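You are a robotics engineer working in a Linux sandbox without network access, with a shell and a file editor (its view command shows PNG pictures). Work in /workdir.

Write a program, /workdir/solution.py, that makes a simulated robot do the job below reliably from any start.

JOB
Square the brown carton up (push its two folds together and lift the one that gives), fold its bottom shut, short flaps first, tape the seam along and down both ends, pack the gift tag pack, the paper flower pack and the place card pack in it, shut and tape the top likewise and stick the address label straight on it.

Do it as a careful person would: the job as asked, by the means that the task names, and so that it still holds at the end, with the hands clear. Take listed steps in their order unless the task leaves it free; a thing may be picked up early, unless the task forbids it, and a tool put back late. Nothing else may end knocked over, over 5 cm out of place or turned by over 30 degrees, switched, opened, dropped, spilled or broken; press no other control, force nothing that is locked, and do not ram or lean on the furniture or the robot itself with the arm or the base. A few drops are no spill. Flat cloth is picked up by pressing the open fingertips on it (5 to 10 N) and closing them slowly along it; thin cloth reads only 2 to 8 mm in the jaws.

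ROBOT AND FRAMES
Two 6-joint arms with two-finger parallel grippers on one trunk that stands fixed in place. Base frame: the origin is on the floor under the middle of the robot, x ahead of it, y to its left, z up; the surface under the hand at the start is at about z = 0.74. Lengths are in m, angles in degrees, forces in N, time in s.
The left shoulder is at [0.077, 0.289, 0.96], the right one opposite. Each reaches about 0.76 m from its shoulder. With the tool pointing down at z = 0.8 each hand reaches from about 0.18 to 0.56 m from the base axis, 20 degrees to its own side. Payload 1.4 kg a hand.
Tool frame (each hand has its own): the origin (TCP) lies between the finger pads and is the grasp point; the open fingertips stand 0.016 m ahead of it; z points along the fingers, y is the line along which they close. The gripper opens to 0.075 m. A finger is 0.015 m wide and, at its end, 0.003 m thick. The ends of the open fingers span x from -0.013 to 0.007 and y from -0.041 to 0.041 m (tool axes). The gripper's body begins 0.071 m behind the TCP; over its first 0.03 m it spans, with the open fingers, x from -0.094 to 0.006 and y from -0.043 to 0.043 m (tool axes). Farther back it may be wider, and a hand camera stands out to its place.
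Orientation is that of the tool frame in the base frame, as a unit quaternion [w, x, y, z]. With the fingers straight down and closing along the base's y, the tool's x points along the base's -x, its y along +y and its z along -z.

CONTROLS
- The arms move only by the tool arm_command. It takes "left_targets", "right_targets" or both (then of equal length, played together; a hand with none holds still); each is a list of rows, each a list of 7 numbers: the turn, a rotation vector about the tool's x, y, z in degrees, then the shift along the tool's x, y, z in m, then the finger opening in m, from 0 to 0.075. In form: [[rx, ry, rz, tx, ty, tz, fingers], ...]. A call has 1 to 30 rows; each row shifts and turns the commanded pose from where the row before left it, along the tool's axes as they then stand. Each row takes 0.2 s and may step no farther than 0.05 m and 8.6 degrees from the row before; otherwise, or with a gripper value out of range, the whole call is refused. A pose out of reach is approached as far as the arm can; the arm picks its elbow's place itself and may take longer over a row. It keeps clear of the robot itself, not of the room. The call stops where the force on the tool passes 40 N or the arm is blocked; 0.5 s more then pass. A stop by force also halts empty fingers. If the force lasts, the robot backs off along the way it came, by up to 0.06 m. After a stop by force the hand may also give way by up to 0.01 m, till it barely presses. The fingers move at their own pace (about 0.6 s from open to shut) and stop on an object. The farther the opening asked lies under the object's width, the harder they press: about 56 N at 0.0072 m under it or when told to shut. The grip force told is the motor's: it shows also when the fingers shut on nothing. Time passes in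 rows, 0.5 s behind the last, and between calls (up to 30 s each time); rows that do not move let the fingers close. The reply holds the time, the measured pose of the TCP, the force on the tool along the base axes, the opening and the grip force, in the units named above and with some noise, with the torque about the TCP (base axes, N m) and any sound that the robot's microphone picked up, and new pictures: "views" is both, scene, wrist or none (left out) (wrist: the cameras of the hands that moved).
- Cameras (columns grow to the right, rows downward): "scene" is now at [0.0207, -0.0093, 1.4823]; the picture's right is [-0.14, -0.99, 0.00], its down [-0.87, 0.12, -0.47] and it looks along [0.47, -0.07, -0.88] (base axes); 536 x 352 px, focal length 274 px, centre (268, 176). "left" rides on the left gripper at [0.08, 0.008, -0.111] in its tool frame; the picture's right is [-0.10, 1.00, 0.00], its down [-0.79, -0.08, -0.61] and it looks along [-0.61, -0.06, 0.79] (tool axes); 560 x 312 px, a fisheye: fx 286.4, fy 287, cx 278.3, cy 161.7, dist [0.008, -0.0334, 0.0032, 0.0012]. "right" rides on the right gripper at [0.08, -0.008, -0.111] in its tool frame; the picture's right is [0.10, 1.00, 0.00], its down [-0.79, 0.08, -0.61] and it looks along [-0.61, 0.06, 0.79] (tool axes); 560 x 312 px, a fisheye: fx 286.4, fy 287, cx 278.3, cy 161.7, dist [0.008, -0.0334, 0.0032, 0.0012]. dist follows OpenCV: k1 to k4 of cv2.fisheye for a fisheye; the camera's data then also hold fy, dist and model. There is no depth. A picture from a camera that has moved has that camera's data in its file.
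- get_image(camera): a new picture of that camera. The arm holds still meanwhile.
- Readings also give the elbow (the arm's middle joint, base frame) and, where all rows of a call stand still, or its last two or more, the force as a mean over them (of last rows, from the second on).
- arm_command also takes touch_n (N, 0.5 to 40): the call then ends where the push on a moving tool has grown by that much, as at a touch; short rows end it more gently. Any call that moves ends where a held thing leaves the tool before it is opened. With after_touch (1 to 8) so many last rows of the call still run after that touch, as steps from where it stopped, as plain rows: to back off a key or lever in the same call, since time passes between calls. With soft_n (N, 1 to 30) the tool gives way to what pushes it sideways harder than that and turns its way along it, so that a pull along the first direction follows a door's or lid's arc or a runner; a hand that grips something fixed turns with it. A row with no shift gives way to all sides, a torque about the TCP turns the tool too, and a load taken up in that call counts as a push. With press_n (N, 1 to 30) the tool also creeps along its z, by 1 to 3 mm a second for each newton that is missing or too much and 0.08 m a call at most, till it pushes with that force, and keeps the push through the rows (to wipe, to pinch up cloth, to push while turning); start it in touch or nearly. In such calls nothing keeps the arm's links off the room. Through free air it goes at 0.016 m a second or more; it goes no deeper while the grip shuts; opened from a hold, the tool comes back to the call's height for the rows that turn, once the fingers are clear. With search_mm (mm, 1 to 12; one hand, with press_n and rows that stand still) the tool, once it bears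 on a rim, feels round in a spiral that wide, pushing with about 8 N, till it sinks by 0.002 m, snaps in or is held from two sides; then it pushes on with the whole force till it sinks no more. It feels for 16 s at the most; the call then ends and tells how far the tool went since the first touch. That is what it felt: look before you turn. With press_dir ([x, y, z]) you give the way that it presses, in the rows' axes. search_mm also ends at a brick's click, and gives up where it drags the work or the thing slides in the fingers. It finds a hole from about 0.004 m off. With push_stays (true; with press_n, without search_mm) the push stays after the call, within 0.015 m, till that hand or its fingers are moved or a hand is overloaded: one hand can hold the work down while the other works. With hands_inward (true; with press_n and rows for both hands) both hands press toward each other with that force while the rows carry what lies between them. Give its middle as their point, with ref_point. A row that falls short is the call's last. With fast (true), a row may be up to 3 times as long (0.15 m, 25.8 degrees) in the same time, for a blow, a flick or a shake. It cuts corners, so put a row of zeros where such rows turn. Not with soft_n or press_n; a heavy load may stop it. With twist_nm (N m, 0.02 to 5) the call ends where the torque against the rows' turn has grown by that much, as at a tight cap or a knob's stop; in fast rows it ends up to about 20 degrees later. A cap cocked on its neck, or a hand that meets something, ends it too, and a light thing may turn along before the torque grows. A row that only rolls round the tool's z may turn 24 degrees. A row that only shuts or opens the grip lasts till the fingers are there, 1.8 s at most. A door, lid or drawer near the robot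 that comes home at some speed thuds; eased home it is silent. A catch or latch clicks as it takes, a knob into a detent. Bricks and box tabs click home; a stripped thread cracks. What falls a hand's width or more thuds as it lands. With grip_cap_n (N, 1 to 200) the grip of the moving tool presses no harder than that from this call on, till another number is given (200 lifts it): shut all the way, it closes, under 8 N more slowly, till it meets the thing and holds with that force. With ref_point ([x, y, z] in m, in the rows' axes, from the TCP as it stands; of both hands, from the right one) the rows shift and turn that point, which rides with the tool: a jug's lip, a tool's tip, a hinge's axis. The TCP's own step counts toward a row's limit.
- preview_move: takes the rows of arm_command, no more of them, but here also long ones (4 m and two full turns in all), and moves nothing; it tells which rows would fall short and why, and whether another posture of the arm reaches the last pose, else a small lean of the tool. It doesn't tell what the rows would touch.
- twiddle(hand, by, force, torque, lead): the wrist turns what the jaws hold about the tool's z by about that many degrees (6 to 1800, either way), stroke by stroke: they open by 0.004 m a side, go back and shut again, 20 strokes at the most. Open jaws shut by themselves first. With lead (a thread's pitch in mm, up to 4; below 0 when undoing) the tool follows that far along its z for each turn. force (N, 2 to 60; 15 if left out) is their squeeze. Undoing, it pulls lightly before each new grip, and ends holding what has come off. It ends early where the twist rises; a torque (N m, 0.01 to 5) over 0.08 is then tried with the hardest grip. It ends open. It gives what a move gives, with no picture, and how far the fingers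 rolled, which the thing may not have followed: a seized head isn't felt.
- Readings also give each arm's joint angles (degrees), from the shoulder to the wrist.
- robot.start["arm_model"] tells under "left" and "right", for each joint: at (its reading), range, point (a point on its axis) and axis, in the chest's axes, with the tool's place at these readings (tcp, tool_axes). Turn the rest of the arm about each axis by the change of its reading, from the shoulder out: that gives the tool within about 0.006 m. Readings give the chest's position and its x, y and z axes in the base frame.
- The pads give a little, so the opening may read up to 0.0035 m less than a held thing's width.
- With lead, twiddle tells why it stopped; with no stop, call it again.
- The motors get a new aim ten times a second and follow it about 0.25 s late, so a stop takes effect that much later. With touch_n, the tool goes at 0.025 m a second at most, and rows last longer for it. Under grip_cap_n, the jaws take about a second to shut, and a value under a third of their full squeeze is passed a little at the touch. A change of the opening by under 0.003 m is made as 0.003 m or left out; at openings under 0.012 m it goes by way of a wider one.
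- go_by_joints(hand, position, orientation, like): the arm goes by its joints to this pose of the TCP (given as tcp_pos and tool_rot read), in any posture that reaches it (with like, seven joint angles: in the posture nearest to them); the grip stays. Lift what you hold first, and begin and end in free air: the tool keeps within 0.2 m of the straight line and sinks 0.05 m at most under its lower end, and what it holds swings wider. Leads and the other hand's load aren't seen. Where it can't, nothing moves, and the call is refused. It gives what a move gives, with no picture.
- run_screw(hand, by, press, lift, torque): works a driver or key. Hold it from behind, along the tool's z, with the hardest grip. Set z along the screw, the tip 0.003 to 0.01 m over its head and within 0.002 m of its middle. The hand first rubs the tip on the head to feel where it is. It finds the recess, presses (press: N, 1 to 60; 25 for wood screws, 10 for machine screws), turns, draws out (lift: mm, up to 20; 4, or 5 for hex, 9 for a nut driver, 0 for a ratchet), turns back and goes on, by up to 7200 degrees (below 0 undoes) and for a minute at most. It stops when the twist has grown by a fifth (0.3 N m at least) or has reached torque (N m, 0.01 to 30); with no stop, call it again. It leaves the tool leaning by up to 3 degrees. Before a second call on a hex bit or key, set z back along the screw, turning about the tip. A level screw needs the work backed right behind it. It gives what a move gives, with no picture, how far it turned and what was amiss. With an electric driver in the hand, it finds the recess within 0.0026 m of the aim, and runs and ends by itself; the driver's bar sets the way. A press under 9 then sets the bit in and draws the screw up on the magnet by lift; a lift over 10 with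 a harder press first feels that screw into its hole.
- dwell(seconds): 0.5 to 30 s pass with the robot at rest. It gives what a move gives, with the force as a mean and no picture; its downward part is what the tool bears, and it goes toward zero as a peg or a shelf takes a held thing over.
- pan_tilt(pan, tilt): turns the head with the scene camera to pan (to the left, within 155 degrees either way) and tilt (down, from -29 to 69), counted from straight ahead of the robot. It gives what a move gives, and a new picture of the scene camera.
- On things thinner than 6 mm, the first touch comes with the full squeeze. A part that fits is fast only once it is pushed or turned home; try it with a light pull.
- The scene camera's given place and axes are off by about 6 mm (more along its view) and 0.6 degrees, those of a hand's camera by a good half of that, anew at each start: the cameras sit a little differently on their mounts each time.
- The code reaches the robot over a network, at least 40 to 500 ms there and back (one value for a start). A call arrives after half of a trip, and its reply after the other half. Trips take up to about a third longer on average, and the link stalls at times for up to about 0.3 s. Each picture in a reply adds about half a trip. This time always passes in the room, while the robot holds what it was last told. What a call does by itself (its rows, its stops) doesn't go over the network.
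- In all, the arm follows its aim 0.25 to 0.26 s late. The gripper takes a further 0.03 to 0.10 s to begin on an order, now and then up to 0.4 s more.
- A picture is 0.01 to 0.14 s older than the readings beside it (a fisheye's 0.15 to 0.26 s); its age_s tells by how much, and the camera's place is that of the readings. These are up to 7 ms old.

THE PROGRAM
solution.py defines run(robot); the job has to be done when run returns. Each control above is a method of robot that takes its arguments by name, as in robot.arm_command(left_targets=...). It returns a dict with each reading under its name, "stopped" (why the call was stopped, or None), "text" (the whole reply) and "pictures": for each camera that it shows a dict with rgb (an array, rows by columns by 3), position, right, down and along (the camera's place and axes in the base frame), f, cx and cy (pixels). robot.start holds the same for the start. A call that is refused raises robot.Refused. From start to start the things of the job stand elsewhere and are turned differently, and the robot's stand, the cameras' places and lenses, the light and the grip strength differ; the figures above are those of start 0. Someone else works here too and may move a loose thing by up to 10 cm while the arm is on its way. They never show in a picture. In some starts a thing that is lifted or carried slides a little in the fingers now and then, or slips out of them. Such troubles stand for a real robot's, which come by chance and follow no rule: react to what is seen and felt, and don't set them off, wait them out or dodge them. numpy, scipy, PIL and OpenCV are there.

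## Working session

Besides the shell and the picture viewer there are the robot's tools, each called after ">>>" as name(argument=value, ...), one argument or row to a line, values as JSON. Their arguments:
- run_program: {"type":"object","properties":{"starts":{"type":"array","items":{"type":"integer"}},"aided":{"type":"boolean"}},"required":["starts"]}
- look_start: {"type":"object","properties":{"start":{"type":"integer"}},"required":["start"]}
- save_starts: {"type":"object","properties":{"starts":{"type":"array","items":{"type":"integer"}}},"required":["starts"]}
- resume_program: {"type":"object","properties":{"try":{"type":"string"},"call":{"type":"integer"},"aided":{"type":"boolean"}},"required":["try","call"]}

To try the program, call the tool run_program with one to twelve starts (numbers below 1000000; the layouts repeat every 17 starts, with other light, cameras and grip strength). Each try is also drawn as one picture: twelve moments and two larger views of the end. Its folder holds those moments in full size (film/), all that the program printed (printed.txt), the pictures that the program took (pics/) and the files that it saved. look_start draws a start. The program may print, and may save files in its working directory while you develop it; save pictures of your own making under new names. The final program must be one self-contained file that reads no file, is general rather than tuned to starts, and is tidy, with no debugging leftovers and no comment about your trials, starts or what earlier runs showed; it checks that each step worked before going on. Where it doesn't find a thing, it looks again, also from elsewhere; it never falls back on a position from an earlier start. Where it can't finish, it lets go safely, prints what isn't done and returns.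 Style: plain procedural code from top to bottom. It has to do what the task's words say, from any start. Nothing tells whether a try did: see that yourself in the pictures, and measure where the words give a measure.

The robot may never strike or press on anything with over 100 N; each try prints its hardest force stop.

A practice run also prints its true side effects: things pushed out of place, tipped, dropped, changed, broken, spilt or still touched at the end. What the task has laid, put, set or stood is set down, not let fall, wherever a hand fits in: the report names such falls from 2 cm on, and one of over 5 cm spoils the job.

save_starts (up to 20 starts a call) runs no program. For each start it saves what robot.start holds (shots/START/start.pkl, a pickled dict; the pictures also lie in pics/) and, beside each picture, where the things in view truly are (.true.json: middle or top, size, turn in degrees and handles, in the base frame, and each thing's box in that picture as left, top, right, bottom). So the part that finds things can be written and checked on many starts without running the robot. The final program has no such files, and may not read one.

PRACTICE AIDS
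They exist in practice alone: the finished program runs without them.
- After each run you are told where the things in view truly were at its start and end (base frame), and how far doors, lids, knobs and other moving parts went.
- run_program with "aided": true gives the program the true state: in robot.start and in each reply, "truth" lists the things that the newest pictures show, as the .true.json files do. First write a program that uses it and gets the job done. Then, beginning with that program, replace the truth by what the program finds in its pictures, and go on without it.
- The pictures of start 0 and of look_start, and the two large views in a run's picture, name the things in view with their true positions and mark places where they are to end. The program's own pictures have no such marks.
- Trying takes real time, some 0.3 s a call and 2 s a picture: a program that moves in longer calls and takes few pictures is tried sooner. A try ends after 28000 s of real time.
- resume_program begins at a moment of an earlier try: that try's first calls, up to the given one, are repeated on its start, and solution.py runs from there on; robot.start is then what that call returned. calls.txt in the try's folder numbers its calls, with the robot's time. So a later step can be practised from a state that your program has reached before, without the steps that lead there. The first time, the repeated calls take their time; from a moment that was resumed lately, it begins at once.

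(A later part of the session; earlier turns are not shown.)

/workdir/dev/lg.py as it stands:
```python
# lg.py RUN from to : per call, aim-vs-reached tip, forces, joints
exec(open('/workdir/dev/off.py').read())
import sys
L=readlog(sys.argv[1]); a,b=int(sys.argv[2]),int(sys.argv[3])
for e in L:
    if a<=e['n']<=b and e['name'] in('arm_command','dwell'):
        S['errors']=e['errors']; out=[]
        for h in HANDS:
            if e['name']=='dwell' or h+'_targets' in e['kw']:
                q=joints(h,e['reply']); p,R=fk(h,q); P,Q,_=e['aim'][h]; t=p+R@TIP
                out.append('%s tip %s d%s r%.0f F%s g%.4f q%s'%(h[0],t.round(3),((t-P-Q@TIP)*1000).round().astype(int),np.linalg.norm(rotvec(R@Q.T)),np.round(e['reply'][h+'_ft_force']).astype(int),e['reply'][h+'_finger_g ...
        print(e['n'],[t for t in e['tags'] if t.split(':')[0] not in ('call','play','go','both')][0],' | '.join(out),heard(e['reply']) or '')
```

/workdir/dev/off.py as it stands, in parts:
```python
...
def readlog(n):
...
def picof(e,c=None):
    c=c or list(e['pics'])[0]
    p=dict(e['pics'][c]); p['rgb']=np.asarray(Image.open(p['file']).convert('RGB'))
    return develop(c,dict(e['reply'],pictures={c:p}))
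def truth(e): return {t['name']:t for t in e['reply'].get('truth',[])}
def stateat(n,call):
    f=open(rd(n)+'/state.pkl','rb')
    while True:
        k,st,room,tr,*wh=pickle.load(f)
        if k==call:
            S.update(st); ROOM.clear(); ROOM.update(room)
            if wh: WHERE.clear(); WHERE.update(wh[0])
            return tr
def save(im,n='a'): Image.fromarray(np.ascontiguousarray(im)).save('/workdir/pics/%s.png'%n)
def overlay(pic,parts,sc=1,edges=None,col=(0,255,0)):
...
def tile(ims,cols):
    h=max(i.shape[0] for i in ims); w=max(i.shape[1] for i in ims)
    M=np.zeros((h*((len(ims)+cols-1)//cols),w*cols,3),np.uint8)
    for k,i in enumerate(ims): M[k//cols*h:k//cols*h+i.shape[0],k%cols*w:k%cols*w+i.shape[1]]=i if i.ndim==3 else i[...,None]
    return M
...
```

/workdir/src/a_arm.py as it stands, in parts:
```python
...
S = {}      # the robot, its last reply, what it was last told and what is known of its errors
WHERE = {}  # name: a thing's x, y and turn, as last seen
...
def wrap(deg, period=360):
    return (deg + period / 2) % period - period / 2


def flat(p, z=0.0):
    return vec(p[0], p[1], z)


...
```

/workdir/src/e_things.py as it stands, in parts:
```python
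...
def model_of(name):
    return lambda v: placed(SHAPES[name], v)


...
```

>>> run_program(
  starts=[0,35,36,38,39,40,41,42],
  aided=true,
)

```text
start 0: the program ran to its end; ended at 329 s after 202 calls; force stops 0; side effects: order tags was dropped, not set down; picture: runs/077_start0/film.png
truly, at the start (base frame, m): brown carton middle [0.417, -0.15, 0.742], turned -90.0 degrees; gift tag pack middle [0.37, 0.026, 0.752], turned 28.0 degrees; brown carton inside top [0.377, -0.15, 0.818], turned -90.0 degrees; paper flower pack middle [0.328, 0.137, 0.757], turned -158.0 degrees; place card pack middle [0.443, 0.137, 0.755], turned -147.0 degrees; address label middle [0.544, 0.1, 0.815], turned -90.0 degrees; brown carton front bottom flap middle [0.333, -0.15, 0.742], turned to 0.0 degrees (shut 90.0, open 0.0); brown carton left bottom flap middle [0.337, -0.115, 0.748], turned to 0.0 degrees (shut 90.0, open 0.0); brown carton back bottom flap middle [0.333, -0.3, 0.751], turned to 0.0 degrees (shut 90.0, open 0.0); brown carton left wall middle [0.417, -0.115, 0.748], turned to 2.0 degrees (shut 90.0, open 0.0); brown carton back wall middle [0.417, -0.3, 0.751], turned to 178.0 degrees (shut 90.0, open 0.0); brown carton front top flap middle [0.501, -0.15, 0.742], turned to 0.0 degrees (shut 90.0, open 0.0); brown carton left top flap middle [0.497, -0.115, 0.748], turned to 0.0 degrees (shut 90.0, open 0.0); brown carton back top flap middle [0.501, -0.3, 0.751], turned to 0.0 degrees (shut 90.0, open 0.0); label feeder middle [0.577, 0.1, 0.777], turned -90.0 degrees; blue tape gun middle [0.457, -0.515, 0.769], turned 0.0 degrees
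truly, at the end (base frame, m): brown carton middle [0.417, -0.15, 0.742], turned -90.0 degrees; gift tag pack middle [0.424, -0.198, 0.765], turned -88.0 degrees; brown carton inside top [0.377, -0.15, 0.818], turned -90.0 degrees; paper flower pack middle [0.328, 0.137, 0.757], turned -158.0 degrees; place card pack middle [0.443, 0.137, 0.755], turned -147.0 degrees; address label middle [0.544, 0.1, 0.815], turned -90.0 degrees; brown carton right bottom flap middle [0.337, -0.335, 0.744], turned to -0.0 degrees (shut 90.0, open 0.0); brown carton back bottom flap middle [0.333, -0.3, 0.751], turned to 0.0 degrees (shut 90.0, open 0.0); blue tape gun middle [0.491, -0.621, 0.769], turned 60.0 degrees; brown carton back wall middle [0.417, -0.3, 0.751], turned to 178.0 degrees (shut 90.0, open 0.0)
truly, parts that move: brown carton front bottom flap turns from 90 (shut) to 0 (open) degrees: 0 at the start, 0 to 0 on the way, 0 at the end; brown carton left bottom flap turns from 90 (shut) to 0 (open) degrees: 0 at the start, 0 to 0 on the way, 0 at the end; brown carton back bottom flap turns from 90 (shut) to 0 (open) degrees: 0 at the start, 0 to 0 on the way, 0 at the end; brown carton left wall turns from 90 (shut) to 0 (open) degrees: 2 at the start, 2 to 2 on the way, 2 at the end; brown carton back wall turns from 90 (shut) to 0 (open) degrees: 178 at the start, 178 to 178 on the way, 178 at the end; brown carton front top flap turns from 90 (shut) to 0 (open) degrees: 0 at the start, 0 to 0 on the way, 0 at the end; brown carton left top flap turns from 90 (shut) to 0 (open) degrees: 0 at the start, 0 to 0 on the way, 0 at the end; brown carton back top flap turns from 90 (shut) to 0 (open) degrees: 0 at the start, 0 to 0 on the way, 0 at the end
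[51, -16, -3] [51, -16, -1] [52, -16, 1] [52, -16, 1] [51, -17, -3] [51, -16, -3] [58, -16, -1] [57, -16, 0] [51, -17, -5] [54, -16, -4] 
drop at 0.68
#132 landed {'centre': [0.491, -0.621, 0.769], 'yaw': 60.0, 'tilt': 0, 'foot_top_z': [0.74, 0.798]} []
[0, 1, 11] [2, -1, 10] [-2, -1, 10] [0, 0, 15] [-1, 1, 11] [1, -1, 10] [0, 0, 11] [2, -1, 11] #198 landed {'centre': [0.424, -0.198, 0.765], 'yaw': -88.0, 'tilt': 0, 'foot_top_z': [0.753, 0.777]} ['thud']

start 35: the program ran to its end; ended at 311 s after 170 calls; force stops 0; side effects: none; picture: runs/077_start35/film.png
truly, at the start (base frame, m): brown carton middle [0.417, -0.05, 0.742], turned -90.0 degrees; gift tag pack middle [0.326, 0.119, 0.752], turned 93.0 degrees; brown carton inside top [0.377, -0.05, 0.818], turned -90.0 degrees; paper flower pack middle [0.307, 0.288, 0.757], turned 103.0 degrees; place card pack middle [0.431, 0.183, 0.755], turned -134.0 degrees; address label middle [0.544, 0.2, 0.815], turned -90.0 degrees; brown carton front bottom flap middle [0.333, -0.05, 0.742], turned to 0.0 degrees (shut 90.0, open 0.0); brown carton left bottom flap middle [0.337, -0.015, 0.748], turned to 0.0 degrees (shut 90.0, open 0.0); brown carton left wall middle [0.417, -0.015, 0.748], turned to 2.0 degrees (shut 90.0, open 0.0); brown carton back bottom flap middle [0.333, -0.2, 0.751], turned to 0.0 degrees (shut 90.0, open 0.0); brown carton back wall middle [0.417, -0.2, 0.751], turned to 178.0 degrees (shut 90.0, open 0.0); brown carton left top flap middle [0.497, -0.015, 0.748], turned to 0.0 degrees (shut 90.0, open 0.0); brown carton front top flap middle [0.501, -0.05, 0.742], turned to 0.0 degrees (shut 90.0, open 0.0); brown carton back top flap middle [0.501,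 -0.2, 0.751], turned to 0.0 degrees (shut 90.0, open 0.0); label feeder middle [0.577, 0.2, 0.777], turned -90.0 degrees; blue tape gun middle [0.457, -0.415, 0.769], turned 0.0 degrees
truly, at the end (base frame, m): brown carton middle [0.415, -0.052, 0.742], turned -89.0 degrees; gift tag pack middle [0.374, 0.01, 0.761], turned 34.0 degrees; brown carton inside top [0.376, -0.053, 0.818], turned -89.0 degrees; paper flower pack middle [0.307, 0.288, 0.757], turned 103.0 degrees; place card pack middle [0.431, 0.183, 0.755], turned -134.0 degrees; address label middle [0.544, 0.2, 0.815], turned -90.0 degrees; brown carton right bottom flap middle [0.339, -0.238, 0.744], turned to -0.0 degrees (shut 90.0, open 0.0)
truly, parts that move: brown carton front bottom flap turns from 90 (shut) to 0 (open) degrees: 0 at the start, 0 to 0.1 on the way, 0.1 at the end; brown carton left bottom flap turns from 90 (shut) to 0 (open) degrees: 0 at the start, 0 to 0.3 on the way, 0.3 at the end; brown carton left wall turns from 90 (shut) to 0 (open) degrees: 2 at the start, 2 to 2 on the way, 2 at the end; brown carton back bottom flap turns from 90 (shut) to 0 (open) degrees: 0 at the start, 0 to 0 on the way, 0 at the end; brown carton back wall turns from 90 (shut) to 0 (open) degrees: 178 at the start, 178 to 178 on the way, 178 at the end; brown carton left top flap turns from 90 (shut) to 0 (open) degrees: 0 at the start, 0 to 0 on the way, 0 at the end; brown carton front top flap turns from 90 (shut) to 0 (open) degrees: 0 at the start, 0 to 0 on the way, 0 at the end; brown carton back top flap turns from 90 (shut) to 0 (open) degrees: 0 at the start, 0 to 0 on the way, 0 at the end
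[55, -14, -8] [55, -15, -5] [54, -14, -10] [53, -13, -7] [53, -13, -9] [53, -13, -6] [55, -13, -6] [54, -14, -5] [56, -13, -10] [55, -13, -7] 
drop at 0.05
#134 landed {'centre': [0.566, -0.504, 0.769], 'yaw': 86.0, 'tilt': 0, 'foot_top_z': [0.74, 0.798]} ['thud']

TROUBLE t296 stopped in row 11 (right hand): the held thing left the tool; the comm [ 0.386 -0.021  0.877]
#166 landed {'centre': [0.374, 0.01, 0.761], 'yaw': 34.0, 'tilt': 2, 'foot_top_z': [0.747, 0.775]} []

start 36: the program ran to its end; ended at 305 s after 165 calls; force stops 0; side effects: order tags was dropped, not set down; picture: runs/077_start36/film.png
truly, at the start (base frame, m): brown carton middle [0.396, -0.132, 0.742], turned -94.0 degrees; gift tag pack middle [0.262, 0.032, 0.752], turned 57.0 degrees; brown carton inside top [0.357, -0.129, 0.818], turned -94.0 degrees; paper flower pack middle [0.288, 0.159, 0.757], turned -113.0 degrees; place card pack middle [0.409, 0.145, 0.755], turned 158.0 degrees; address label middle [0.524, 0.096, 0.815], turned -92.0 degrees; brown carton left bottom flap middle [0.319, -0.091, 0.748], turned to 0.0 degrees (shut 90.0, open 0.0); brown carton front bottom flap middle [0.313, -0.125, 0.742], turned to 0.0 degrees (shut 90.0, open 0.0); brown carton left wall middle [0.399, -0.097, 0.748], turned to 2.0 degrees (shut 90.0, open 0.0); brown carton back bottom flap middle [0.302, -0.275, 0.751], turned to 0.0 degrees (shut 90.0, open 0.0); brown carton back wall middle [0.385, -0.281, 0.751], turned to 178.0 degrees (shut 90.0, open 0.0); brown carton left top flap middle [0.479, -0.102, 0.748], turned to 0.0 degrees (shut 90.0, open 0.0); brown carton front top flap middle [0.48, -0.138, 0.742], turned to 0.0 degrees (shut 90.0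, open 0.0); brown carton back top flap middle [0.469, -0.287, 0.751], turned to 0.0 degrees (shut 90.0, open 0.0); label feeder middle [0.557, 0.095, 0.777], turned -92.0 degrees; blue tape gun middle [0.397, -0.48, 0.769], turned 3.0 degrees
truly, at the end (base frame, m): brown carton middle [0.396, -0.131, 0.742], turned -94.0 degrees; gift tag pack middle [0.426, -0.205, 0.765], turned -90.0 degrees; brown carton inside top [0.356, -0.129, 0.818], turned -94.0 degrees; paper flower pack middle [0.288, 0.159, 0.757], turned -113.0 degrees; place card pack middle [0.409, 0.145, 0.755], turned 158.0 degrees; address label middle [0.524, 0.096, 0.815], turned -92.0 degrees; brown carton right bottom flap middle [0.303, -0.31, 0.744], turned to -0.0 degrees (shut 90.0, open 0.0); brown carton back bottom flap middle [0.301, -0.275, 0.751], turned to 0.0 degrees (shut 90.0, open 0.0); brown carton right wall middle [0.382, -0.316, 0.744], turned to 2.0 degrees (shut 90.0, open 0.0); blue tape gun middle [0.517, -0.626, 0.769], turned 112.0 degrees; brown carton back wall middle [0.385, -0.281, 0.751], turned to 178.0 degrees (shut 90.0, open 0.0)
truly, parts that move: brown carton left bottom flap turns from 90 (shut) to 0 (open) degrees: 0 at the start, 0 to 0 on the way, 0 at the end; brown carton front bottom flap turns from 90 (shut) to 0 (open) degrees: 0 at the start, 0 to 0 on the way, 0 at the end; brown carton left wall turns from 90 (shut) to 0 (open) degrees: 2 at the start, 2 to 2 on the way, 2 at the end; brown carton back bottom flap turns from 90 (shut) to 0 (open) degrees: 0 at the start, 0 to 0 on the way, 0 at the end; brown carton back wall turns from 90 (shut) to 0 (open) degrees: 178 at the start, 178 to 178 on the way, 178 at the end; brown carton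 left top flap turns from 90 (shut) to 0 (open) degrees: 0 at the start, 0 to 0 on the way, 0 at the end; brown carton front top flap turns from 90 (shut) to 0 (open) degrees: 0 at the start, 0 to 0.2 on the way, 0.2 at the end; brown carton back top flap turns from 90 (shut) to 0 (open) degrees: 0 at the start, 0 to 0.5 on the way, 0.5 at the end
[55, -17, -8] [55, -17, -8] [53, -18, -10] [53, -18, -10] 
TROUBLE t166 stopped in row 12 (right hand): the held thing left the tool; the comm [ 0.45  -0.6    0.974]
#94 landed {'centre': [0.517, -0.626, 0.769], 'yaw': 112.0, 'tilt': 0, 'foot_top_z': [0.74, 0.798]} []
[0, 0, 7] [-2, -1, 7] [0, 0, 9] [-2, -1, 12] [-1, 0, 7] [-4, -1, 7] [1, -1, 9] [-1, -1, 15] #161 landed {'centre': [0.426, -0.205, 0.765], 'yaw': -90.0, 'tilt': 0, 'foot_top_z': [0.753, 0.777]} ['thud']

start 38: the program ran to its end; ended at 379 s after 202 calls; force stops 0; side effects: order tags was dropped, not set down; picture: runs/077_start38/film.png
truly, at the start (base frame, m): brown carton middle [0.441, -0.18, 0.742], turned -88.0 degrees; gift tag pack middle [0.337, 0.038, 0.752], turned -52.0 degrees; brown carton inside top [0.401, -0.181, 0.818], turned -88.0 degrees; paper flower pack middle [0.337, 0.193, 0.757], turned 14.0 degrees; place card pack middle [0.457, 0.089, 0.755], turned -79.0 degrees; address label middle [0.563, 0.113, 0.815], turned -97.0 degrees; brown carton front bottom flap middle [0.357, -0.183, 0.742], turned to 0.0 degrees (shut 90.0, open 0.0); brown carton left bottom flap middle [0.36, -0.148, 0.748], turned to 0.0 degrees (shut 90.0, open 0.0); brown carton back bottom flap middle [0.362, -0.333, 0.751], turned to 0.0 degrees (shut 90.0, open 0.0); brown carton left wall middle [0.44, -0.145, 0.748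], turned to 2.0 degrees (shut 90.0, open 0.0); brown carton back wall middle [0.446, -0.33, 0.751], turned to 178.0 degrees (shut 90.0, open 0.0); brown carton left top flap middle [0.52, -0.142, 0.748], turned to 0.0 degrees (shut 90.0, open 0.0); brown carton front top flap middle [0.525, -0.177, 0.742], turned to 0.0 degrees (shut 90.0, open 0.0); brown carton back top flap middle [0.53, -0.327, 0.751], turned to 0.0 degrees (shut 90.0, open 0.0); blue tape gun middle [0.491, -0.518, 0.769], turned -2.0 degrees
truly, at the end (base frame, m): brown carton middle [0.439, -0.172, 0.742], turned -87.0 degrees; gift tag pack middle [0.427, -0.201, 0.764], turned 89.0 degrees; brown carton inside top [0.4, -0.173, 0.818], turned -87.0 degrees; paper flower pack middle [0.337, 0.193, 0.757], turned 14.0 degrees; place card pack middle [0.457, 0.089, 0.755], turned -79.0 degrees; address label middle [0.563, 0.113, 0.815], turned -97.0 degrees; brown carton right bottom flap middle [0.369, -0.36, 0.744], turned to -0.0 degrees (shut 90.0, open 0.0); brown carton back bottom flap middle [0.363, -0.325, 0.751], turned to 0.0 degrees (shut 90.0, open 0.0); brown carton back wall middle [0.447, -0.321, 0.751], turned to 178.0 degrees (shut 90.0, open 0.0)
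truly, parts that move: brown carton front bottom flap turns from 90 (shut) to 0 (open) degrees: 0 at the start, 0 to 0 on the way, 0 at the end; brown carton left bottom flap turns from 90 (shut) to 0 (open) degrees: 0 at the start, 0 to 0 on the way, 0 at the end; brown carton back bottom flap turns from 90 (shut) to 0 (open) degrees: 0 at the start, 0 to 0 on the way, 0 at the end; brown carton left wall turns from 90 (shut) to 0 (open) degrees: 2 at the start, 2 to 2 on the way, 2 at the end; brown carton back wall turns from 90 (shut) to 0 (open) degrees: 178 at the start, 178 to 178 on the way, 178 at the end; brown carton left top flap turns from 90 (shut) to 0 (open) degrees: 0 at the start, 0 to 0 on the way, 0 at the end; brown carton front top flap turns from 90 (shut) to 0 (open) degrees: 0 at the start, 0 to 0 on the way, 0 at the end; brown carton back top flap turns from 90 (shut) to 0 (open) degrees: 0 at the start, 0 to 0 on the way, 0 at the end
[50, -18, -6] [49, -17, -6] [50, -18, -6] [50, -17, -6] [51, -18, -6] [50, -17, -6] [50, -18, -6] [51, -18, -6] [52, -18, -7] [51, -16, -7] 
drop at 0.40
#132 landed {'centre': [0.595, -0.658, 0.769], 'yaw': 91.0, 'tilt': 0, 'foot_top_z': [0.74, 0.798]} []
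[2, -1, 10] [2, -2, 8] [1, 1, 10] [0, -2, 9] [2, 1, 11] [1, -2, 8] [1, 0, 10] [1, -1, 8] #198 landed {'centre': [0.427, -0.201, 0.764], 'yaw': 89.0, 'tilt': 2, 'foot_top_z': [0.751, 0.778]} ['thud']

start 39: the program ran to its end; ended at 418 s after 203 calls; force stops 0; side effects: order tags was dropped, not set down; picture: runs/077_start39/film.png
truly, at the start (base frame, m): brown carton middle [0.456, -0.123, 0.742], turned -90.0 degrees; gift tag pack middle [0.342, 0.095, 0.752], turned 160.0 degrees; brown carton inside top [0.417, -0.123, 0.818], turned -90.0 degrees; paper flower pack middle [0.344, 0.216, 0.757], turned -131.0 degrees; place card pack middle [0.457, 0.116, 0.755], turned 68.0 degrees; address label middle [0.575, 0.132, 0.815], turned -57.0 degrees; brown carton front bottom flap middle [0.373, -0.124, 0.742], turned to 0.0 degrees (shut 90.0, open 0.0); brown carton left bottom flap middle [0.376, -0.088, 0.748], turned to 0.0 degrees (shut 90.0, open 0.0); brown carton back bottom flap middle [0.373, -0.273, 0.751], turned to 0.0 degrees (shut 90.0, open 0.0); brown carton left wall middle [0.456, -0.088, 0.748], turned to 2.0 degrees (shut 90.0, open 0.0); brown carton back wall middle [0.457, -0.273, 0.751], turned to 178.0 degrees (shut 90.0, open 0.0); brown carton front top flap middle [0.54, -0.123, 0.742], turned to 0.0 degrees (shut 90.0, open 0.0); brown carton left top flap middle [0.536, -0.088, 0.748], turned to 0.0 degrees (shut 90.0, open 0.0); brown carton back top flap middle [0.54, -0.273, 0.751], turned to 0.0 degrees (shut 90.0, open 0.0); blue tape gun middle [0.439, -0.541, 0.769], turned -2.0 degrees; carton leaflet middle [0.778, -0.216, 0.873], turned -89.0 degrees
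truly, at the end (base frame, m): brown carton middle [0.466, -0.094, 0.742], turned -95.0 degrees; gift tag pack middle [0.422, -0.203, 0.765], turned 90.0 degrees; brown carton inside top [0.427, -0.09, 0.818], turned -95.0 degrees; paper flower pack middle [0.344, 0.216, 0.757], turned -131.0 degrees; place card pack middle [0.457, 0.116, 0.755], turned 68.0 degrees; address label middle [0.575, 0.132, 0.815], turned -57.0 degrees; brown carton right bottom flap middle [0.369, -0.271, 0.745], turned to 0.2 degrees (shut 90.0, open 0.0); blue tape gun middle [0.504, -0.693, 0.769], turned 84.0 degrees; brown carton back bottom flap middle [0.369, -0.235, 0.751], turned to 0.2 degrees (shut 90.0, open 0.0)
truly, parts that move: brown carton front bottom flap turns from 90 (shut) to 0 (open) degrees: 0 at the start, 0 to 0.3 on the way, 0.3 at the end; brown carton left bottom flap turns from 90 (shut) to 0 (open) degrees: 0 at the start, 0 to 0 on the way, 0 at the end; brown carton back bottom flap turns from 90 (shut) to 0 (open) degrees: 0 at the start, 0 to 0.2 on the way, 0.2 at the end; brown carton left wall turns from 90 (shut) to 0 (open) degrees: 2 at the start, 2 to 2 on the way, 2 at the end; brown carton back wall turns from 90 (shut) to 0 (open) degrees: 178 at the start, 178 to 178 on the way, 178 at the end; brown carton front top flap turns from 90 (shut) to 0 (open) degrees: 0 at the start, 0 to 0.1 on the way, 0.1 at the end; brown carton left top flap turns from 90 (shut) to 0 (open) degrees: 0 at the start, 0 to 0 on the way, 0 at the end; brown carton back top flap turns from 90 (shut) to 0 (open) degrees: 0 at the start, 0 to 0 on the way, -0 at the end
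[54, -18, -10] [55, -16, -9] [54, -18, -9] [58, -17, -6] [55, -18, -11] [55, -17, -9] [53, -18, -10] [54, -16, -10] [53, -17, -12] [54, -16, -10] 
drop at 0.01
#133 landed {'centre': [0.504, -0.693, 0.769], 'yaw': 84.0, 'tilt': 0, 'foot_top_z': [0.74, 0.798]} ['thud']
[0, 0, 5] [-1, -2, 8] [0, -1, 4] [-3, -1, 6] [2, -1, 6] [-2, -1, 8] [0, -1, 2] [-2, -1, 5] #199 landed {'centre': [0.422, -0.203, 0.765], 'yaw': 90.0, 'tilt': 0, 'foot_top_z': [0.753, 0.777]} ['thud']

start 40: the program ran to its end; ended at 513 s after 318 calls; force stops 0; side effects: order tags was dropped, not set down; picture: runs/077_start40/film.png
truly, at the start (base frame, m): brown carton middle [0.433, -0.206, 0.742], turned -85.0 degrees; gift tag pack middle [0.306, -0.029, 0.752], turned -80.0 degrees; brown carton inside top [0.394, -0.209, 0.818], turned -85.0 degrees; paper flower pack middle [0.355, 0.135, 0.757], turned 76.0 degrees; place card pack middle [0.464, 0.098, 0.755], turned 61.0 degrees; address label middle [0.577, 0.051, 0.815], turned -83.0 degrees; brown carton left bottom flap middle [0.35, -0.178, 0.748], turned to 0.0 degrees (shut 90.0, open 0.0); brown carton front bottom flap middle [0.35, -0.214, 0.742], turned to 0.0 degrees (shut 90.0, open 0.0); brown carton left wall middle [0.43, -0.171, 0.748], turned to 2.0 degrees (shut 90.0, open 0.0); brown carton back bottom flap middle [0.364, -0.363, 0.751], turned to 0.0 degrees (shut 90.0, open 0.0); brown carton back wall middle [0.447, -0.355, 0.751], turned to 178.0 degrees (shut 90.0, open 0.0); brown carton left top flap middle [0.51, -0.163, 0.748], turned to 0.0 degrees (shut 90.0, open 0.0); brown carton front top flap middle [0.517, -0.198, 0.742], turned to 0.0 degrees (shut 90.0, open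 0.0); brown carton back top flap middle [0.531, -0.347, 0.751], turned to 0.0 degrees (shut 90.0, open 0.0); blue tape gun middle [0.504, -0.569, 0.769], turned 4.0 degrees; label feeder middle [0.61, 0.054, 0.777], turned -83.0 degrees
truly, at the end (base frame, m): brown carton middle [0.433, -0.184, 0.742], turned -85.0 degrees; gift tag pack middle [0.426, -0.194, 0.764], turned 89.0 degrees; brown carton inside top [0.393, -0.187, 0.818], turned -85.0 degrees; paper flower pack middle [0.355, 0.135, 0.757], turned 76.0 degrees; place card pack middle [0.464, 0.098, 0.755], turned 61.0 degrees; address label middle [0.577, 0.051, 0.815], turned -83.0 degrees; brown carton right bottom flap middle [0.37, -0.375, 0.744], turned to 0.0 degrees (shut 90.0, open 0.0); brown carton back bottom flap middle [0.363, -0.341, 0.751], turned to 0.1 degrees (shut 90.0, open 0.0); blue tape gun middle [0.469, -0.695, 0.789], turned 96.0 degrees; brown carton back wall middle [0.446, -0.333, 0.751], turned to 178.0 degrees (shut 90.0, open 0.0)
truly, parts that move: brown carton left bottom flap turns from 90 (shut) to 0 (open) degrees: 0 at the start, -0.3 to 0.2 on the way, -0.3 at the end; brown carton front bottom flap turns from 90 (shut) to 0 (open) degrees: 0 at the start, 0 to 0.5 on the way, 0.5 at the end; brown carton left wall turns from 90 (shut) to 0 (open) degrees: 2 at the start, 2 to 2 on the way, 2 at the end; brown carton back bottom flap turns from 90 (shut) to 0 (open) degrees: 0 at the start, 0 to 0.1 on the way, 0.1 at the end; brown carton back wall turns from 90 (shut) to 0 (open) degrees: 178 at the start, 178 to 178 on the way, 178 at the end; brown carton left top flap turns from 90 (shut) to 0 (open) degrees: 0 at the start, 0 to 0.2 on the way,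 0.2 at the end; brown carton front top flap turns from 90 (shut) to 0 (open) degrees: 0 at the start, 0 to 0.2 on the way, 0.2 at the end; brown carton back top flap turns from 90 (shut) to 0 (open) degrees: 0 at the start, 0 to 0.1 on the way, 0.1 at the end
[53, -16, -5] [53, -16, -4] [55, -15, -8] [55, -17, -8] [51, -15, -8] [50, -16, -8] [51, -15, -8] [51, -16, -8] [51, -16, -10] [51, -16, -10] 
drop at 0.38
#248 landed {'centre': [0.469, -0.695, 0.789], 'yaw': 96.0, 'tilt': 90, 'foot_top_z': [0.676, 0.903]} []
[0, 2, 9] [0, -1, 8] [1, 1, 9] [2, -1, 7] [2, 1, 8] [2, -1, 7] [0, 2, 9] [2, -1, 8] #314 landed {'centre': [0.426, -0.194, 0.764], 'yaw': 89.0, 'tilt': 2, 'foot_top_z': [0.75, 0.777]} ['thud']

start 41: the program ran to its end; ended at 313 s after 174 calls; force stops 0; side effects: none; picture: runs/077_start41/film.png
truly, at the start (base frame, m): brown carton middle [0.471, -0.185, 0.742], turned -90.0 degrees; gift tag pack middle [0.335, -0.015, 0.752], turned 26.0 degrees; brown carton inside top [0.432, -0.185, 0.818], turned -90.0 degrees; paper flower pack middle [0.336, 0.154, 0.757], turned -107.0 degrees; place card pack middle [0.436, 0.04, 0.755], turned 97.0 degrees; address label middle [0.563, 0.067, 0.815], turned -79.0 degrees; brown carton front bottom flap middle [0.388, -0.186, 0.742], turned to 0.0 degrees (shut 90.0, open 0.0); brown carton left bottom flap middle [0.391, -0.15, 0.748], turned to 0.0 degrees (shut 90.0, open 0.0); brown carton back bottom flap middle [0.389, -0.335, 0.751], turned to 0.0 degrees (shut 90.0, open 0.0); brown carton left wall middle [0.471, -0.15, 0.748], turned to 2.0 degrees (shut 90.0, open 0.0); brown carton back wall middle [0.473, -0.335, 0.751], turned to 178.0 degrees (shut 90.0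, open 0.0); brown carton left top flap middle [0.551, -0.149, 0.748], turned to 0.0 degrees (shut 90.0, open 0.0); brown carton front top flap middle [0.555, -0.184, 0.742], turned to 0.0 degrees (shut 90.0, open 0.0); brown carton back top flap middle [0.557, -0.334, 0.751], turned to 0.0 degrees (shut 90.0, open 0.0)
truly, at the end (base frame, m): brown carton middle [0.471, -0.185, 0.742], turned -90.0 degrees; gift tag pack middle [0.339, -0.032, 0.752], turned 25.0 degrees; brown carton inside top [0.432, -0.185, 0.818], turned -90.0 degrees; paper flower pack middle [0.336, 0.154, 0.757], turned -107.0 degrees; place card pack middle [0.436, 0.04, 0.755], turned 97.0 degrees; address label middle [0.563, 0.067, 0.815], turned -79.0 degrees; brown carton right bottom flap middle [0.393, -0.371, 0.744], turned to -0.0 degrees (shut 90.0, open 0.0); brown carton back bottom flap middle [0.389, -0.335, 0.751], turned to 0.0 degrees (shut 90.0, open 0.0); blue tape gun middle [0.524, -0.649, 0.769], turned 101.0 degrees
truly, parts that move: brown carton front bottom flap turns from 90 (shut) to 0 (open) degrees: 0 at the start, 0 to 0 on the way, 0 at the end; brown carton left bottom flap turns from 90 (shut) to 0 (open) degrees: 0 at the start, 0 to 0 on the way, 0 at the end; brown carton back bottom flap turns from 90 (shut) to 0 (open) degrees: 0 at the start, 0 to 0 on the way, 0 at the end; brown carton left wall turns from 90 (shut) to 0 (open) degrees: 2 at the start, 2 to 2 on the way, 2 at the end; brown carton back wall turns from 90 (shut) to 0 (open) degrees: 178 at the start, 178 to 178 on the way, 178 at the end; brown carton left top flap turns from 90 (shut) to 0 (open) degrees: 0 at the start, 0 to 0 on the way, 0 at the end; brown carton front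 top flap turns from 90 (shut) to 0 (open) degrees: 0 at the start, 0 to 0 on the way, 0 at the end; brown carton back top flap turns from 90 (shut) to 0 (open) degrees: 0 at the start, 0 to 0 on the way, 0 at the end
[54, -16, -8] [53, -17, -9] [52, -17, -8] [52, -17, -9] [54, -17, -10] [54, -17, -11] [53, -16, -9] [53, -17, -10] [52, -17, -7] [51, -18, -8] 
drop at 0.57
  #128 ['fingers:341', 'run:1706'] right hand out of reach, approached as far as the arm can: row 1 (row 1: the arm can't take that pose from this posture; short by 0.0 m and 3.0 degree

TROUBLE t222 a move is out of reach [ 0.418 -0.658  0.906]
#132 landed {'centre': [0.524, -0.649, 0.769], 'yaw': 101.0, 'tilt': 0, 'foot_top_z': [0.74, 0.798]} []
missed gift tag pack
missed gift tag pack
missed gift tag pack
missed gift tag pack
#170 landed {'centre': [0.339, -0.032, 0.752], 'yaw': 25.0, 'tilt': 0, 'foot_top_z': [0.74, 0.764]} []

start 42: the program ran to its end; ended at 14 s after 5 calls; force stops 0; side effects: none; picture: runs/077_start42/film.png
truly, at the start (base frame, m): brown carton middle [0.303, -0.14, 0.742], turned -86.0 degrees; gift tag pack middle [0.221, 0.04, 0.752], turned -95.0 degrees; brown carton inside top [0.263, -0.142, 0.818], turned -86.0 degrees; paper flower pack middle [0.212, 0.163, 0.757], turned -102.0 degrees; place card pack middle [0.328, 0.085, 0.755], turned 113.0 degrees; address label middle [0.483, 0.095, 0.815], turned -79.0 degrees; brown carton left wall middle [0.3, -0.104, 0.748], turned to 2.0 degrees (shut 90.0, open 0.0); brown carton front bottom flap middle [0.219, -0.145, 0.742], turned to 0.0 degrees (shut 90.0, open 0.0); brown carton left bottom flap middle [0.221, -0.11, 0.748], turned to 0.0 degrees (shut 90.0, open 0.0);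 brown carton back wall middle [0.312, -0.289, 0.751], turned to 178.0 degrees (shut 90.0, open 0.0); brown carton back bottom flap middle [0.228, -0.294, 0.751], turned to 0.0 degrees (shut 90.0, open 0.0); brown carton left top flap middle [0.38, -0.099, 0.748], turned to 0.0 degrees (shut 90.0, open 0.0); brown carton front top flap middle [0.386, -0.134, 0.742], turned to 0.0 degrees (shut 90.0, open 0.0); brown carton back top flap middle [0.396, -0.284, 0.751], turned to 0.0 degrees (shut 90.0, open 0.0); label feeder middle [0.516, 0.102, 0.777], turned -79.0 degrees; blue tape gun middle [0.364, -0.493, 0.769], turned -4.0 degrees
truly, at the end (base frame, m): brown carton middle [0.303, -0.14, 0.742], turned -86.0 degrees; gift tag pack middle [0.221, 0.04, 0.752], turned -95.0 degrees; brown carton inside top [0.263, -0.142, 0.818], turned -86.0 degrees; paper flower pack middle [0.212, 0.163, 0.757], turned -102.0 degrees; place card pack middle [0.328, 0.085, 0.755], turned 113.0 degrees; address label middle [0.483, 0.095, 0.815], turned -79.0 degrees; blue tape gun middle [0.364, -0.493, 0.769], turned -4.0 degrees; brown carton right bottom flap middle [0.234, -0.329, 0.744], turned to -0.0 degrees (shut 90.0, open 0.0); brown carton back bottom flap middle [0.228, -0.294, 0.751], turned to 0.0 degrees (shut 90.0, open 0.0); brown carton back wall middle [0.312, -0.289, 0.751], turned to 178.0 degrees (shut 90.0, open 0.0); brown carton back top flap middle [0.396, -0.284, 0.751], turned to 0.0 degrees (shut 90.0, open 0.0)
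truly, parts that move: brown carton left wall turns from 90 (shut) to 0 (open) degrees: 2 at the start, 2 to 2 on the way, 2 at the end; brown carton front bottom flap turns from 90 (shut) to 0 (open) degrees: 0 at the start, 0 to 0 on the way, 0 at the end; brown carton left bottom flap turns from 90 (shut) to 0 (open) degrees: 0 at the start, 0 to 0 on the way, 0 at the end; brown carton back wall turns from 90 (shut) to 0 (open) degrees: 178 at the start, 178 to 178 on the way, 178 at the end; brown carton back bottom flap turns from 90 (shut) to 0 (open) degrees: 0 at the start, 0 to 0 on the way, 0 at the end; brown carton left top flap turns from 90 (shut) to 0 (open) degrees: 0 at the start, 0 to 0 on the way, 0 at the end; brown carton front top flap turns from 90 (shut) to 0 (open) degrees: 0 at the start, 0 to 0 on the way, 0 at the end; brown carton back top flap turns from 90 (shut) to 0 (open) degrees: 0 at the start, 0 to 0 on the way, 0 at the end
EXC Trouble('not found: paper flower pack') [('run', 1685), ('get_ready', 776), ('survey_all', 761)]
```

```bash
cd /workdir
python3 - <<'E'
exec(open('/workdir/dev/off.py').read())
L=readlog('077_start42'); ims=[np.asarray(Image.open(e['pics']['scene']['file']).convert('RGB')) for e in L if 'scene' in e['pics']][:2]
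L=readlog('077_start40'); E=[e for e in L if e['pics'] and 248<=e['n']<=260]
ims+=[np.asarray(Image.open(list(e['pics'].values())[0]['file']).convert('RGB')) for e in E]
save(tile(ims,2))
E
```

```text
(no output)
```

View /workdir/pics/a.png

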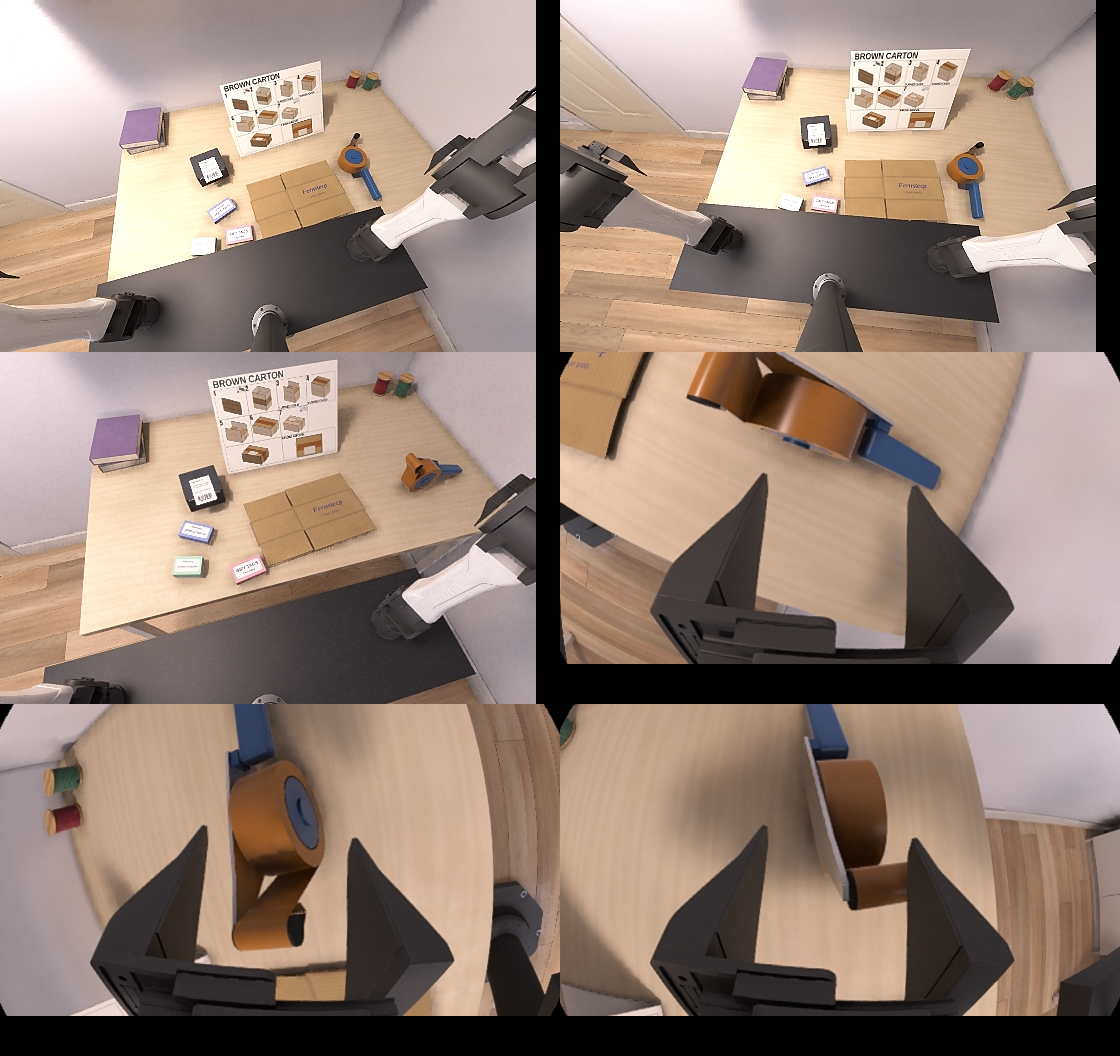

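```bash
cd /workdir && python3 - <<'E'
exec(open('/workdir/dev/off.py').read())
L=readlog('077_start41'); E=[e for e in L if e['pics'] and e['n']>=137]
print([(e['n'],list(e['pics'])[0],[t for t in e['tags'] if t.split(':')[0] not in('call','look')][0]) for e in E])
ims=[np.asarray(Image.open(list(e['pics'].values())[0]['file']).convert('RGB')) for e in E[:4]]
for e in L:
    if e['n']>=137 and e['n']<156: print(e['n'],e['name'],[t for t in e['tags'] if t.split(':')[0] not in('call','look','play','go')][:2],e['reply']['right_finger_gap'],truth(e).get('gift tag pack',{}).get('centre') if e['pics'] else '')
L=readlog('077_start40')
for e in L:
    if e['n']<160 and 'scene' in e['pics']:
        t=truth(e)['brown carton']; print(e['n'],t['centre'],t['yaw'],[t for t in e['tags'] if t.split(':')[0] not in('call','look')][0])
save(tile(ims,2))
E
```

```text
[(138, 'right', 'look_from:746'), (141, 'right', 'look_from:746'), (145, 'right', 'reach_over:809'), (151, 'right', 'reach_over:809'), (157, 'right', 'reach_over:809'), (163, 'right', 'reach_over:809'), (170, 'scene', 'landed:1671'), (173, 'right', 'look_from:746')]
137 arm_command ['fingers:341', 'look_from:745'] 0.0749 
138 get_image ['look_from:746', 'landed:1679'] 0.0749 [0.335, -0.015, 0.752]
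139 arm_command ['travel:366', 'look_from:744'] 0.0749 
140 arm_command ['fingers:341', 'look_from:745'] 0.0749 
141 get_image ['look_from:746', 'landed:1679'] 0.0749 [0.335, -0.015, 0.752]
142 arm_command ['travel:366', 'landed:1680'] 0.0749 
143 arm_command ['travel:366', 'reach_over:807'] 0.0749 
144 arm_command ['fingers:341', 'reach_over:808'] 0.0749 
145 get_image ['reach_over:809', 'reach_over:1620'] 0.0749 [0.335, -0.015, 0.752]
146 arm_command ['take_pack:1435', 'run:1719'] 0.0716 
147 arm_command ['fingers:341', 'take_pack:1436'] 0.0461 
148 arm_command ['take_pack:1439', 'run:1719'] 0.0295 
149 arm_command ['travel:366', 'reach_over:807'] 0.0749 
150 arm_command ['fingers:341', 'reach_over:808'] 0.0749 
151 get_image ['reach_over:809', 'reach_over:1620'] 0.0749 [0.335, -0.019, 0.752]
152 arm_command ['take_pack:1435', 'run:1719'] 0.072 
153 arm_command ['fingers:341', 'take_pack:1436'] 0.0493 
154 arm_command ['take_pack:1439', 'run:1719'] 0.036 
155 arm_command ['travel:366', 'reach_over:807'] 0.0749 
2 [0.433, -0.206, 0.742] -85.0 survey_all:753
41 [0.433, -0.206, 0.742] -85.0 get_ready:782
42 [0.433, -0.206, 0.742] -85.0 survey_all:753
93 [0.433, -0.206, 0.742] -85.0 get_ready:782
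94 [0.433, -0.206, 0.742] -85.0 survey_all:753
157 [0.433, -0.206, 0.742] -85.0 get_ready:782
```

View /workdir/pics/a.png

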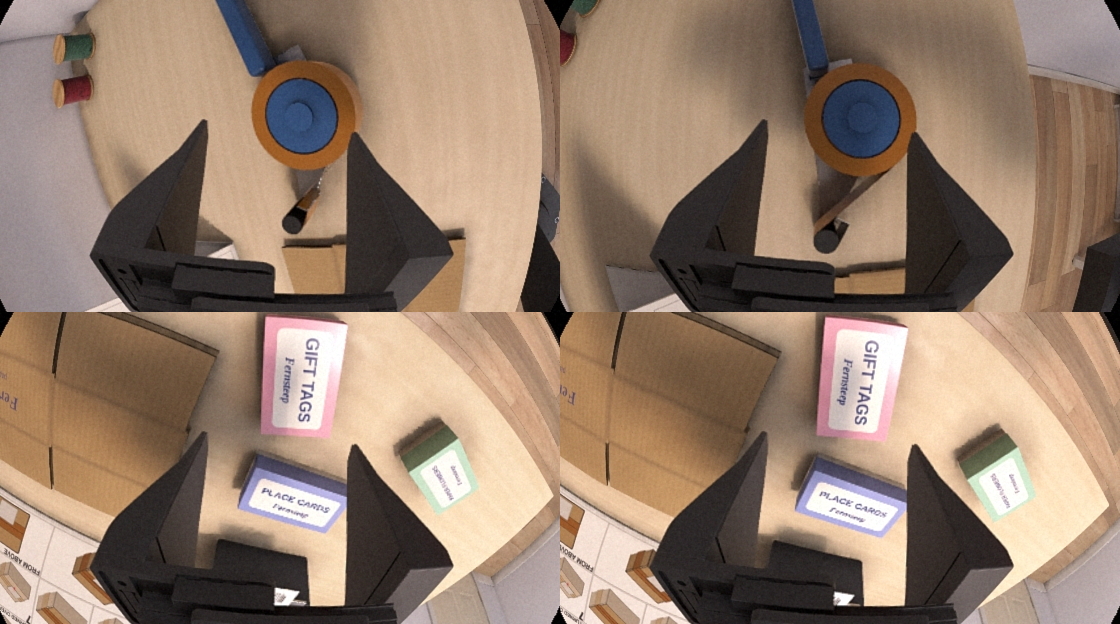

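```bash
cd /workdir && python3 dev/lg.py 077_start41 143 154; python3 - <<'E'
exec(open('/workdir/dev/off.py').read())
for r in ('077_start41','077_start0','077_start35','077_start36','077_start38','077_start39','077_start40'):
    L=readlog(r)
    e=[e for e in L if any('take_pack' in t for t in e['tags']) and e['pics']][0]
    stateat(r,e['n'])
    t=truth(e)['gift tag pack']
    print(r,S['errors']['right'].round(1),((WHERE['gift tag pack'][:2]-t['centre'][:2])*1000).round(),wrap(WHERE['gift tag pack'][2]-t['yaw'],180).round(),S['seen'],[x['reply']['right_finger_gap'] for x in L if e['n']<x['n']<e['n']+4])
    if r=='077_start41':
        p=picof(e); im=overlay(p,model_of('gift tag pack')(np.r_[t['centre'][:2],t['yaw']]),2); 
        p['rgb']=im; 
        save(im)
E
```

```text
143 travel:366 r tip [ 0.351 -0.025  0.836] d[ 201  515 -148] r94 F[-3 -3  0] g0.0749 q[43 74 63] 
144 fingers:341 r tip [ 0.35  -0.024  0.836] d[13 -8 11] r1 F[-2 -2 -1] g0.0749 q[43 74 63] 
146 take_pack:1435 r tip [ 0.349 -0.025  0.762] d[13 -8 17] r1 F[ 2 -1 13] g0.0716 q[49 81 51] 
147 fingers:341 r tip [ 0.346 -0.019  0.761] d[ 9 -2 16] r2 F[ 1  2 13] g0.0461 q[49 81 50] 
148 take_pack:1439 r tip [ 0.35  -0.025  0.804] d[13 -9  9] r1 F[ 3  1 -1] g0.0295 q[45 78 57] 
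149 travel:366 r tip [ 0.349 -0.025  0.834] d[12 -8 39] r1 F[ 0  0 -2] g0.0749 q[43 75 63] 
150 fingers:341 r tip [ 0.349 -0.025  0.833] d[12 -8  8] r1 F[ 1  0 -1] g0.0749 q[43 75 63] 
152 take_pack:1435 r tip [ 0.35  -0.025  0.762] d[13 -6 17] r1 F[ 0 -1 12] g0.0720 q[49 81 51] 
153 fingers:341 r tip [ 0.347 -0.021  0.761] d[10 -2 16] r2 F[ 2  1 11] g0.0493 q[49 82 50] 
154 take_pack:1439 r tip [ 0.349 -0.027  0.803] d[12 -8  8] r1 F[-1 -2  0] g0.0360 q[45 79 57] 
077_start41 [-0.1  0.5 -0.  -1.4 -1.4  0.7 -4.8 -4.2 -1.   0.1 -0.6] [ 2. -2.] 0.0 ('gift tag pack', 0.75, np.float64(0.76)) [0.0716, 0.0461, 0.0295]
077_start0 [-0.2  1.1  0.5  3.2 -0.7  1.6 15.  -3.4 -2.2 -0.2 -0.9] [-0.  0.] -0.0 ('gift tag pack', 0.89, np.float64(0.69)) [0.0718, 0.0557, 0.0557]
077_start35 [  0.1   0.4  -0.4  -1.7   2.2   4.3 -10.5  -0.4  -0.4   0.1  -0.7] [ 6. -1.] 0.0 ('gift tag pack', 0.92, np.float64(0.71)) [0.0718, 0.0554, 0.0554]
077_start36 [-0.2  0.6 -0.1  1.  -0.6  4.7  3.9 -3.  -3.7 -0.  -0.8] [1. 2.] -1.0 ('gift tag pack', 0.89, np.float64(0.75)) [0.0744, 0.0556, 0.0556]
077_start38 [-0.1  0.6  0.4  1.5 -0.4  0.4  8.2  0.3 -2.9  0.  -0.8] [0. 0.] 0.0 ('gift tag pack', 0.83, np.float64(0.69)) [0.0719, 0.0555, 0.0555]
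077_start39 [ 0.2  0.4 -0.2  0.7  1.7  2.5  1.2  2.  -2.3 -0.2 -0.5] [0. 1.] -0.0 ('gift tag pack', 0.82, np.float64(0.78)) [0.0717, 0.0554, 0.0554]
077_start40 [-0.1  0.1 -0.   1.5  0.1  2.3  6.4 -1.8 -4.5 -0.1 -0.5] [ 0. -1.] -1.0 ('gift tag pack', 0.91, np.float64(0.77)) [0.0719, 0.0555, 0.0555]
```

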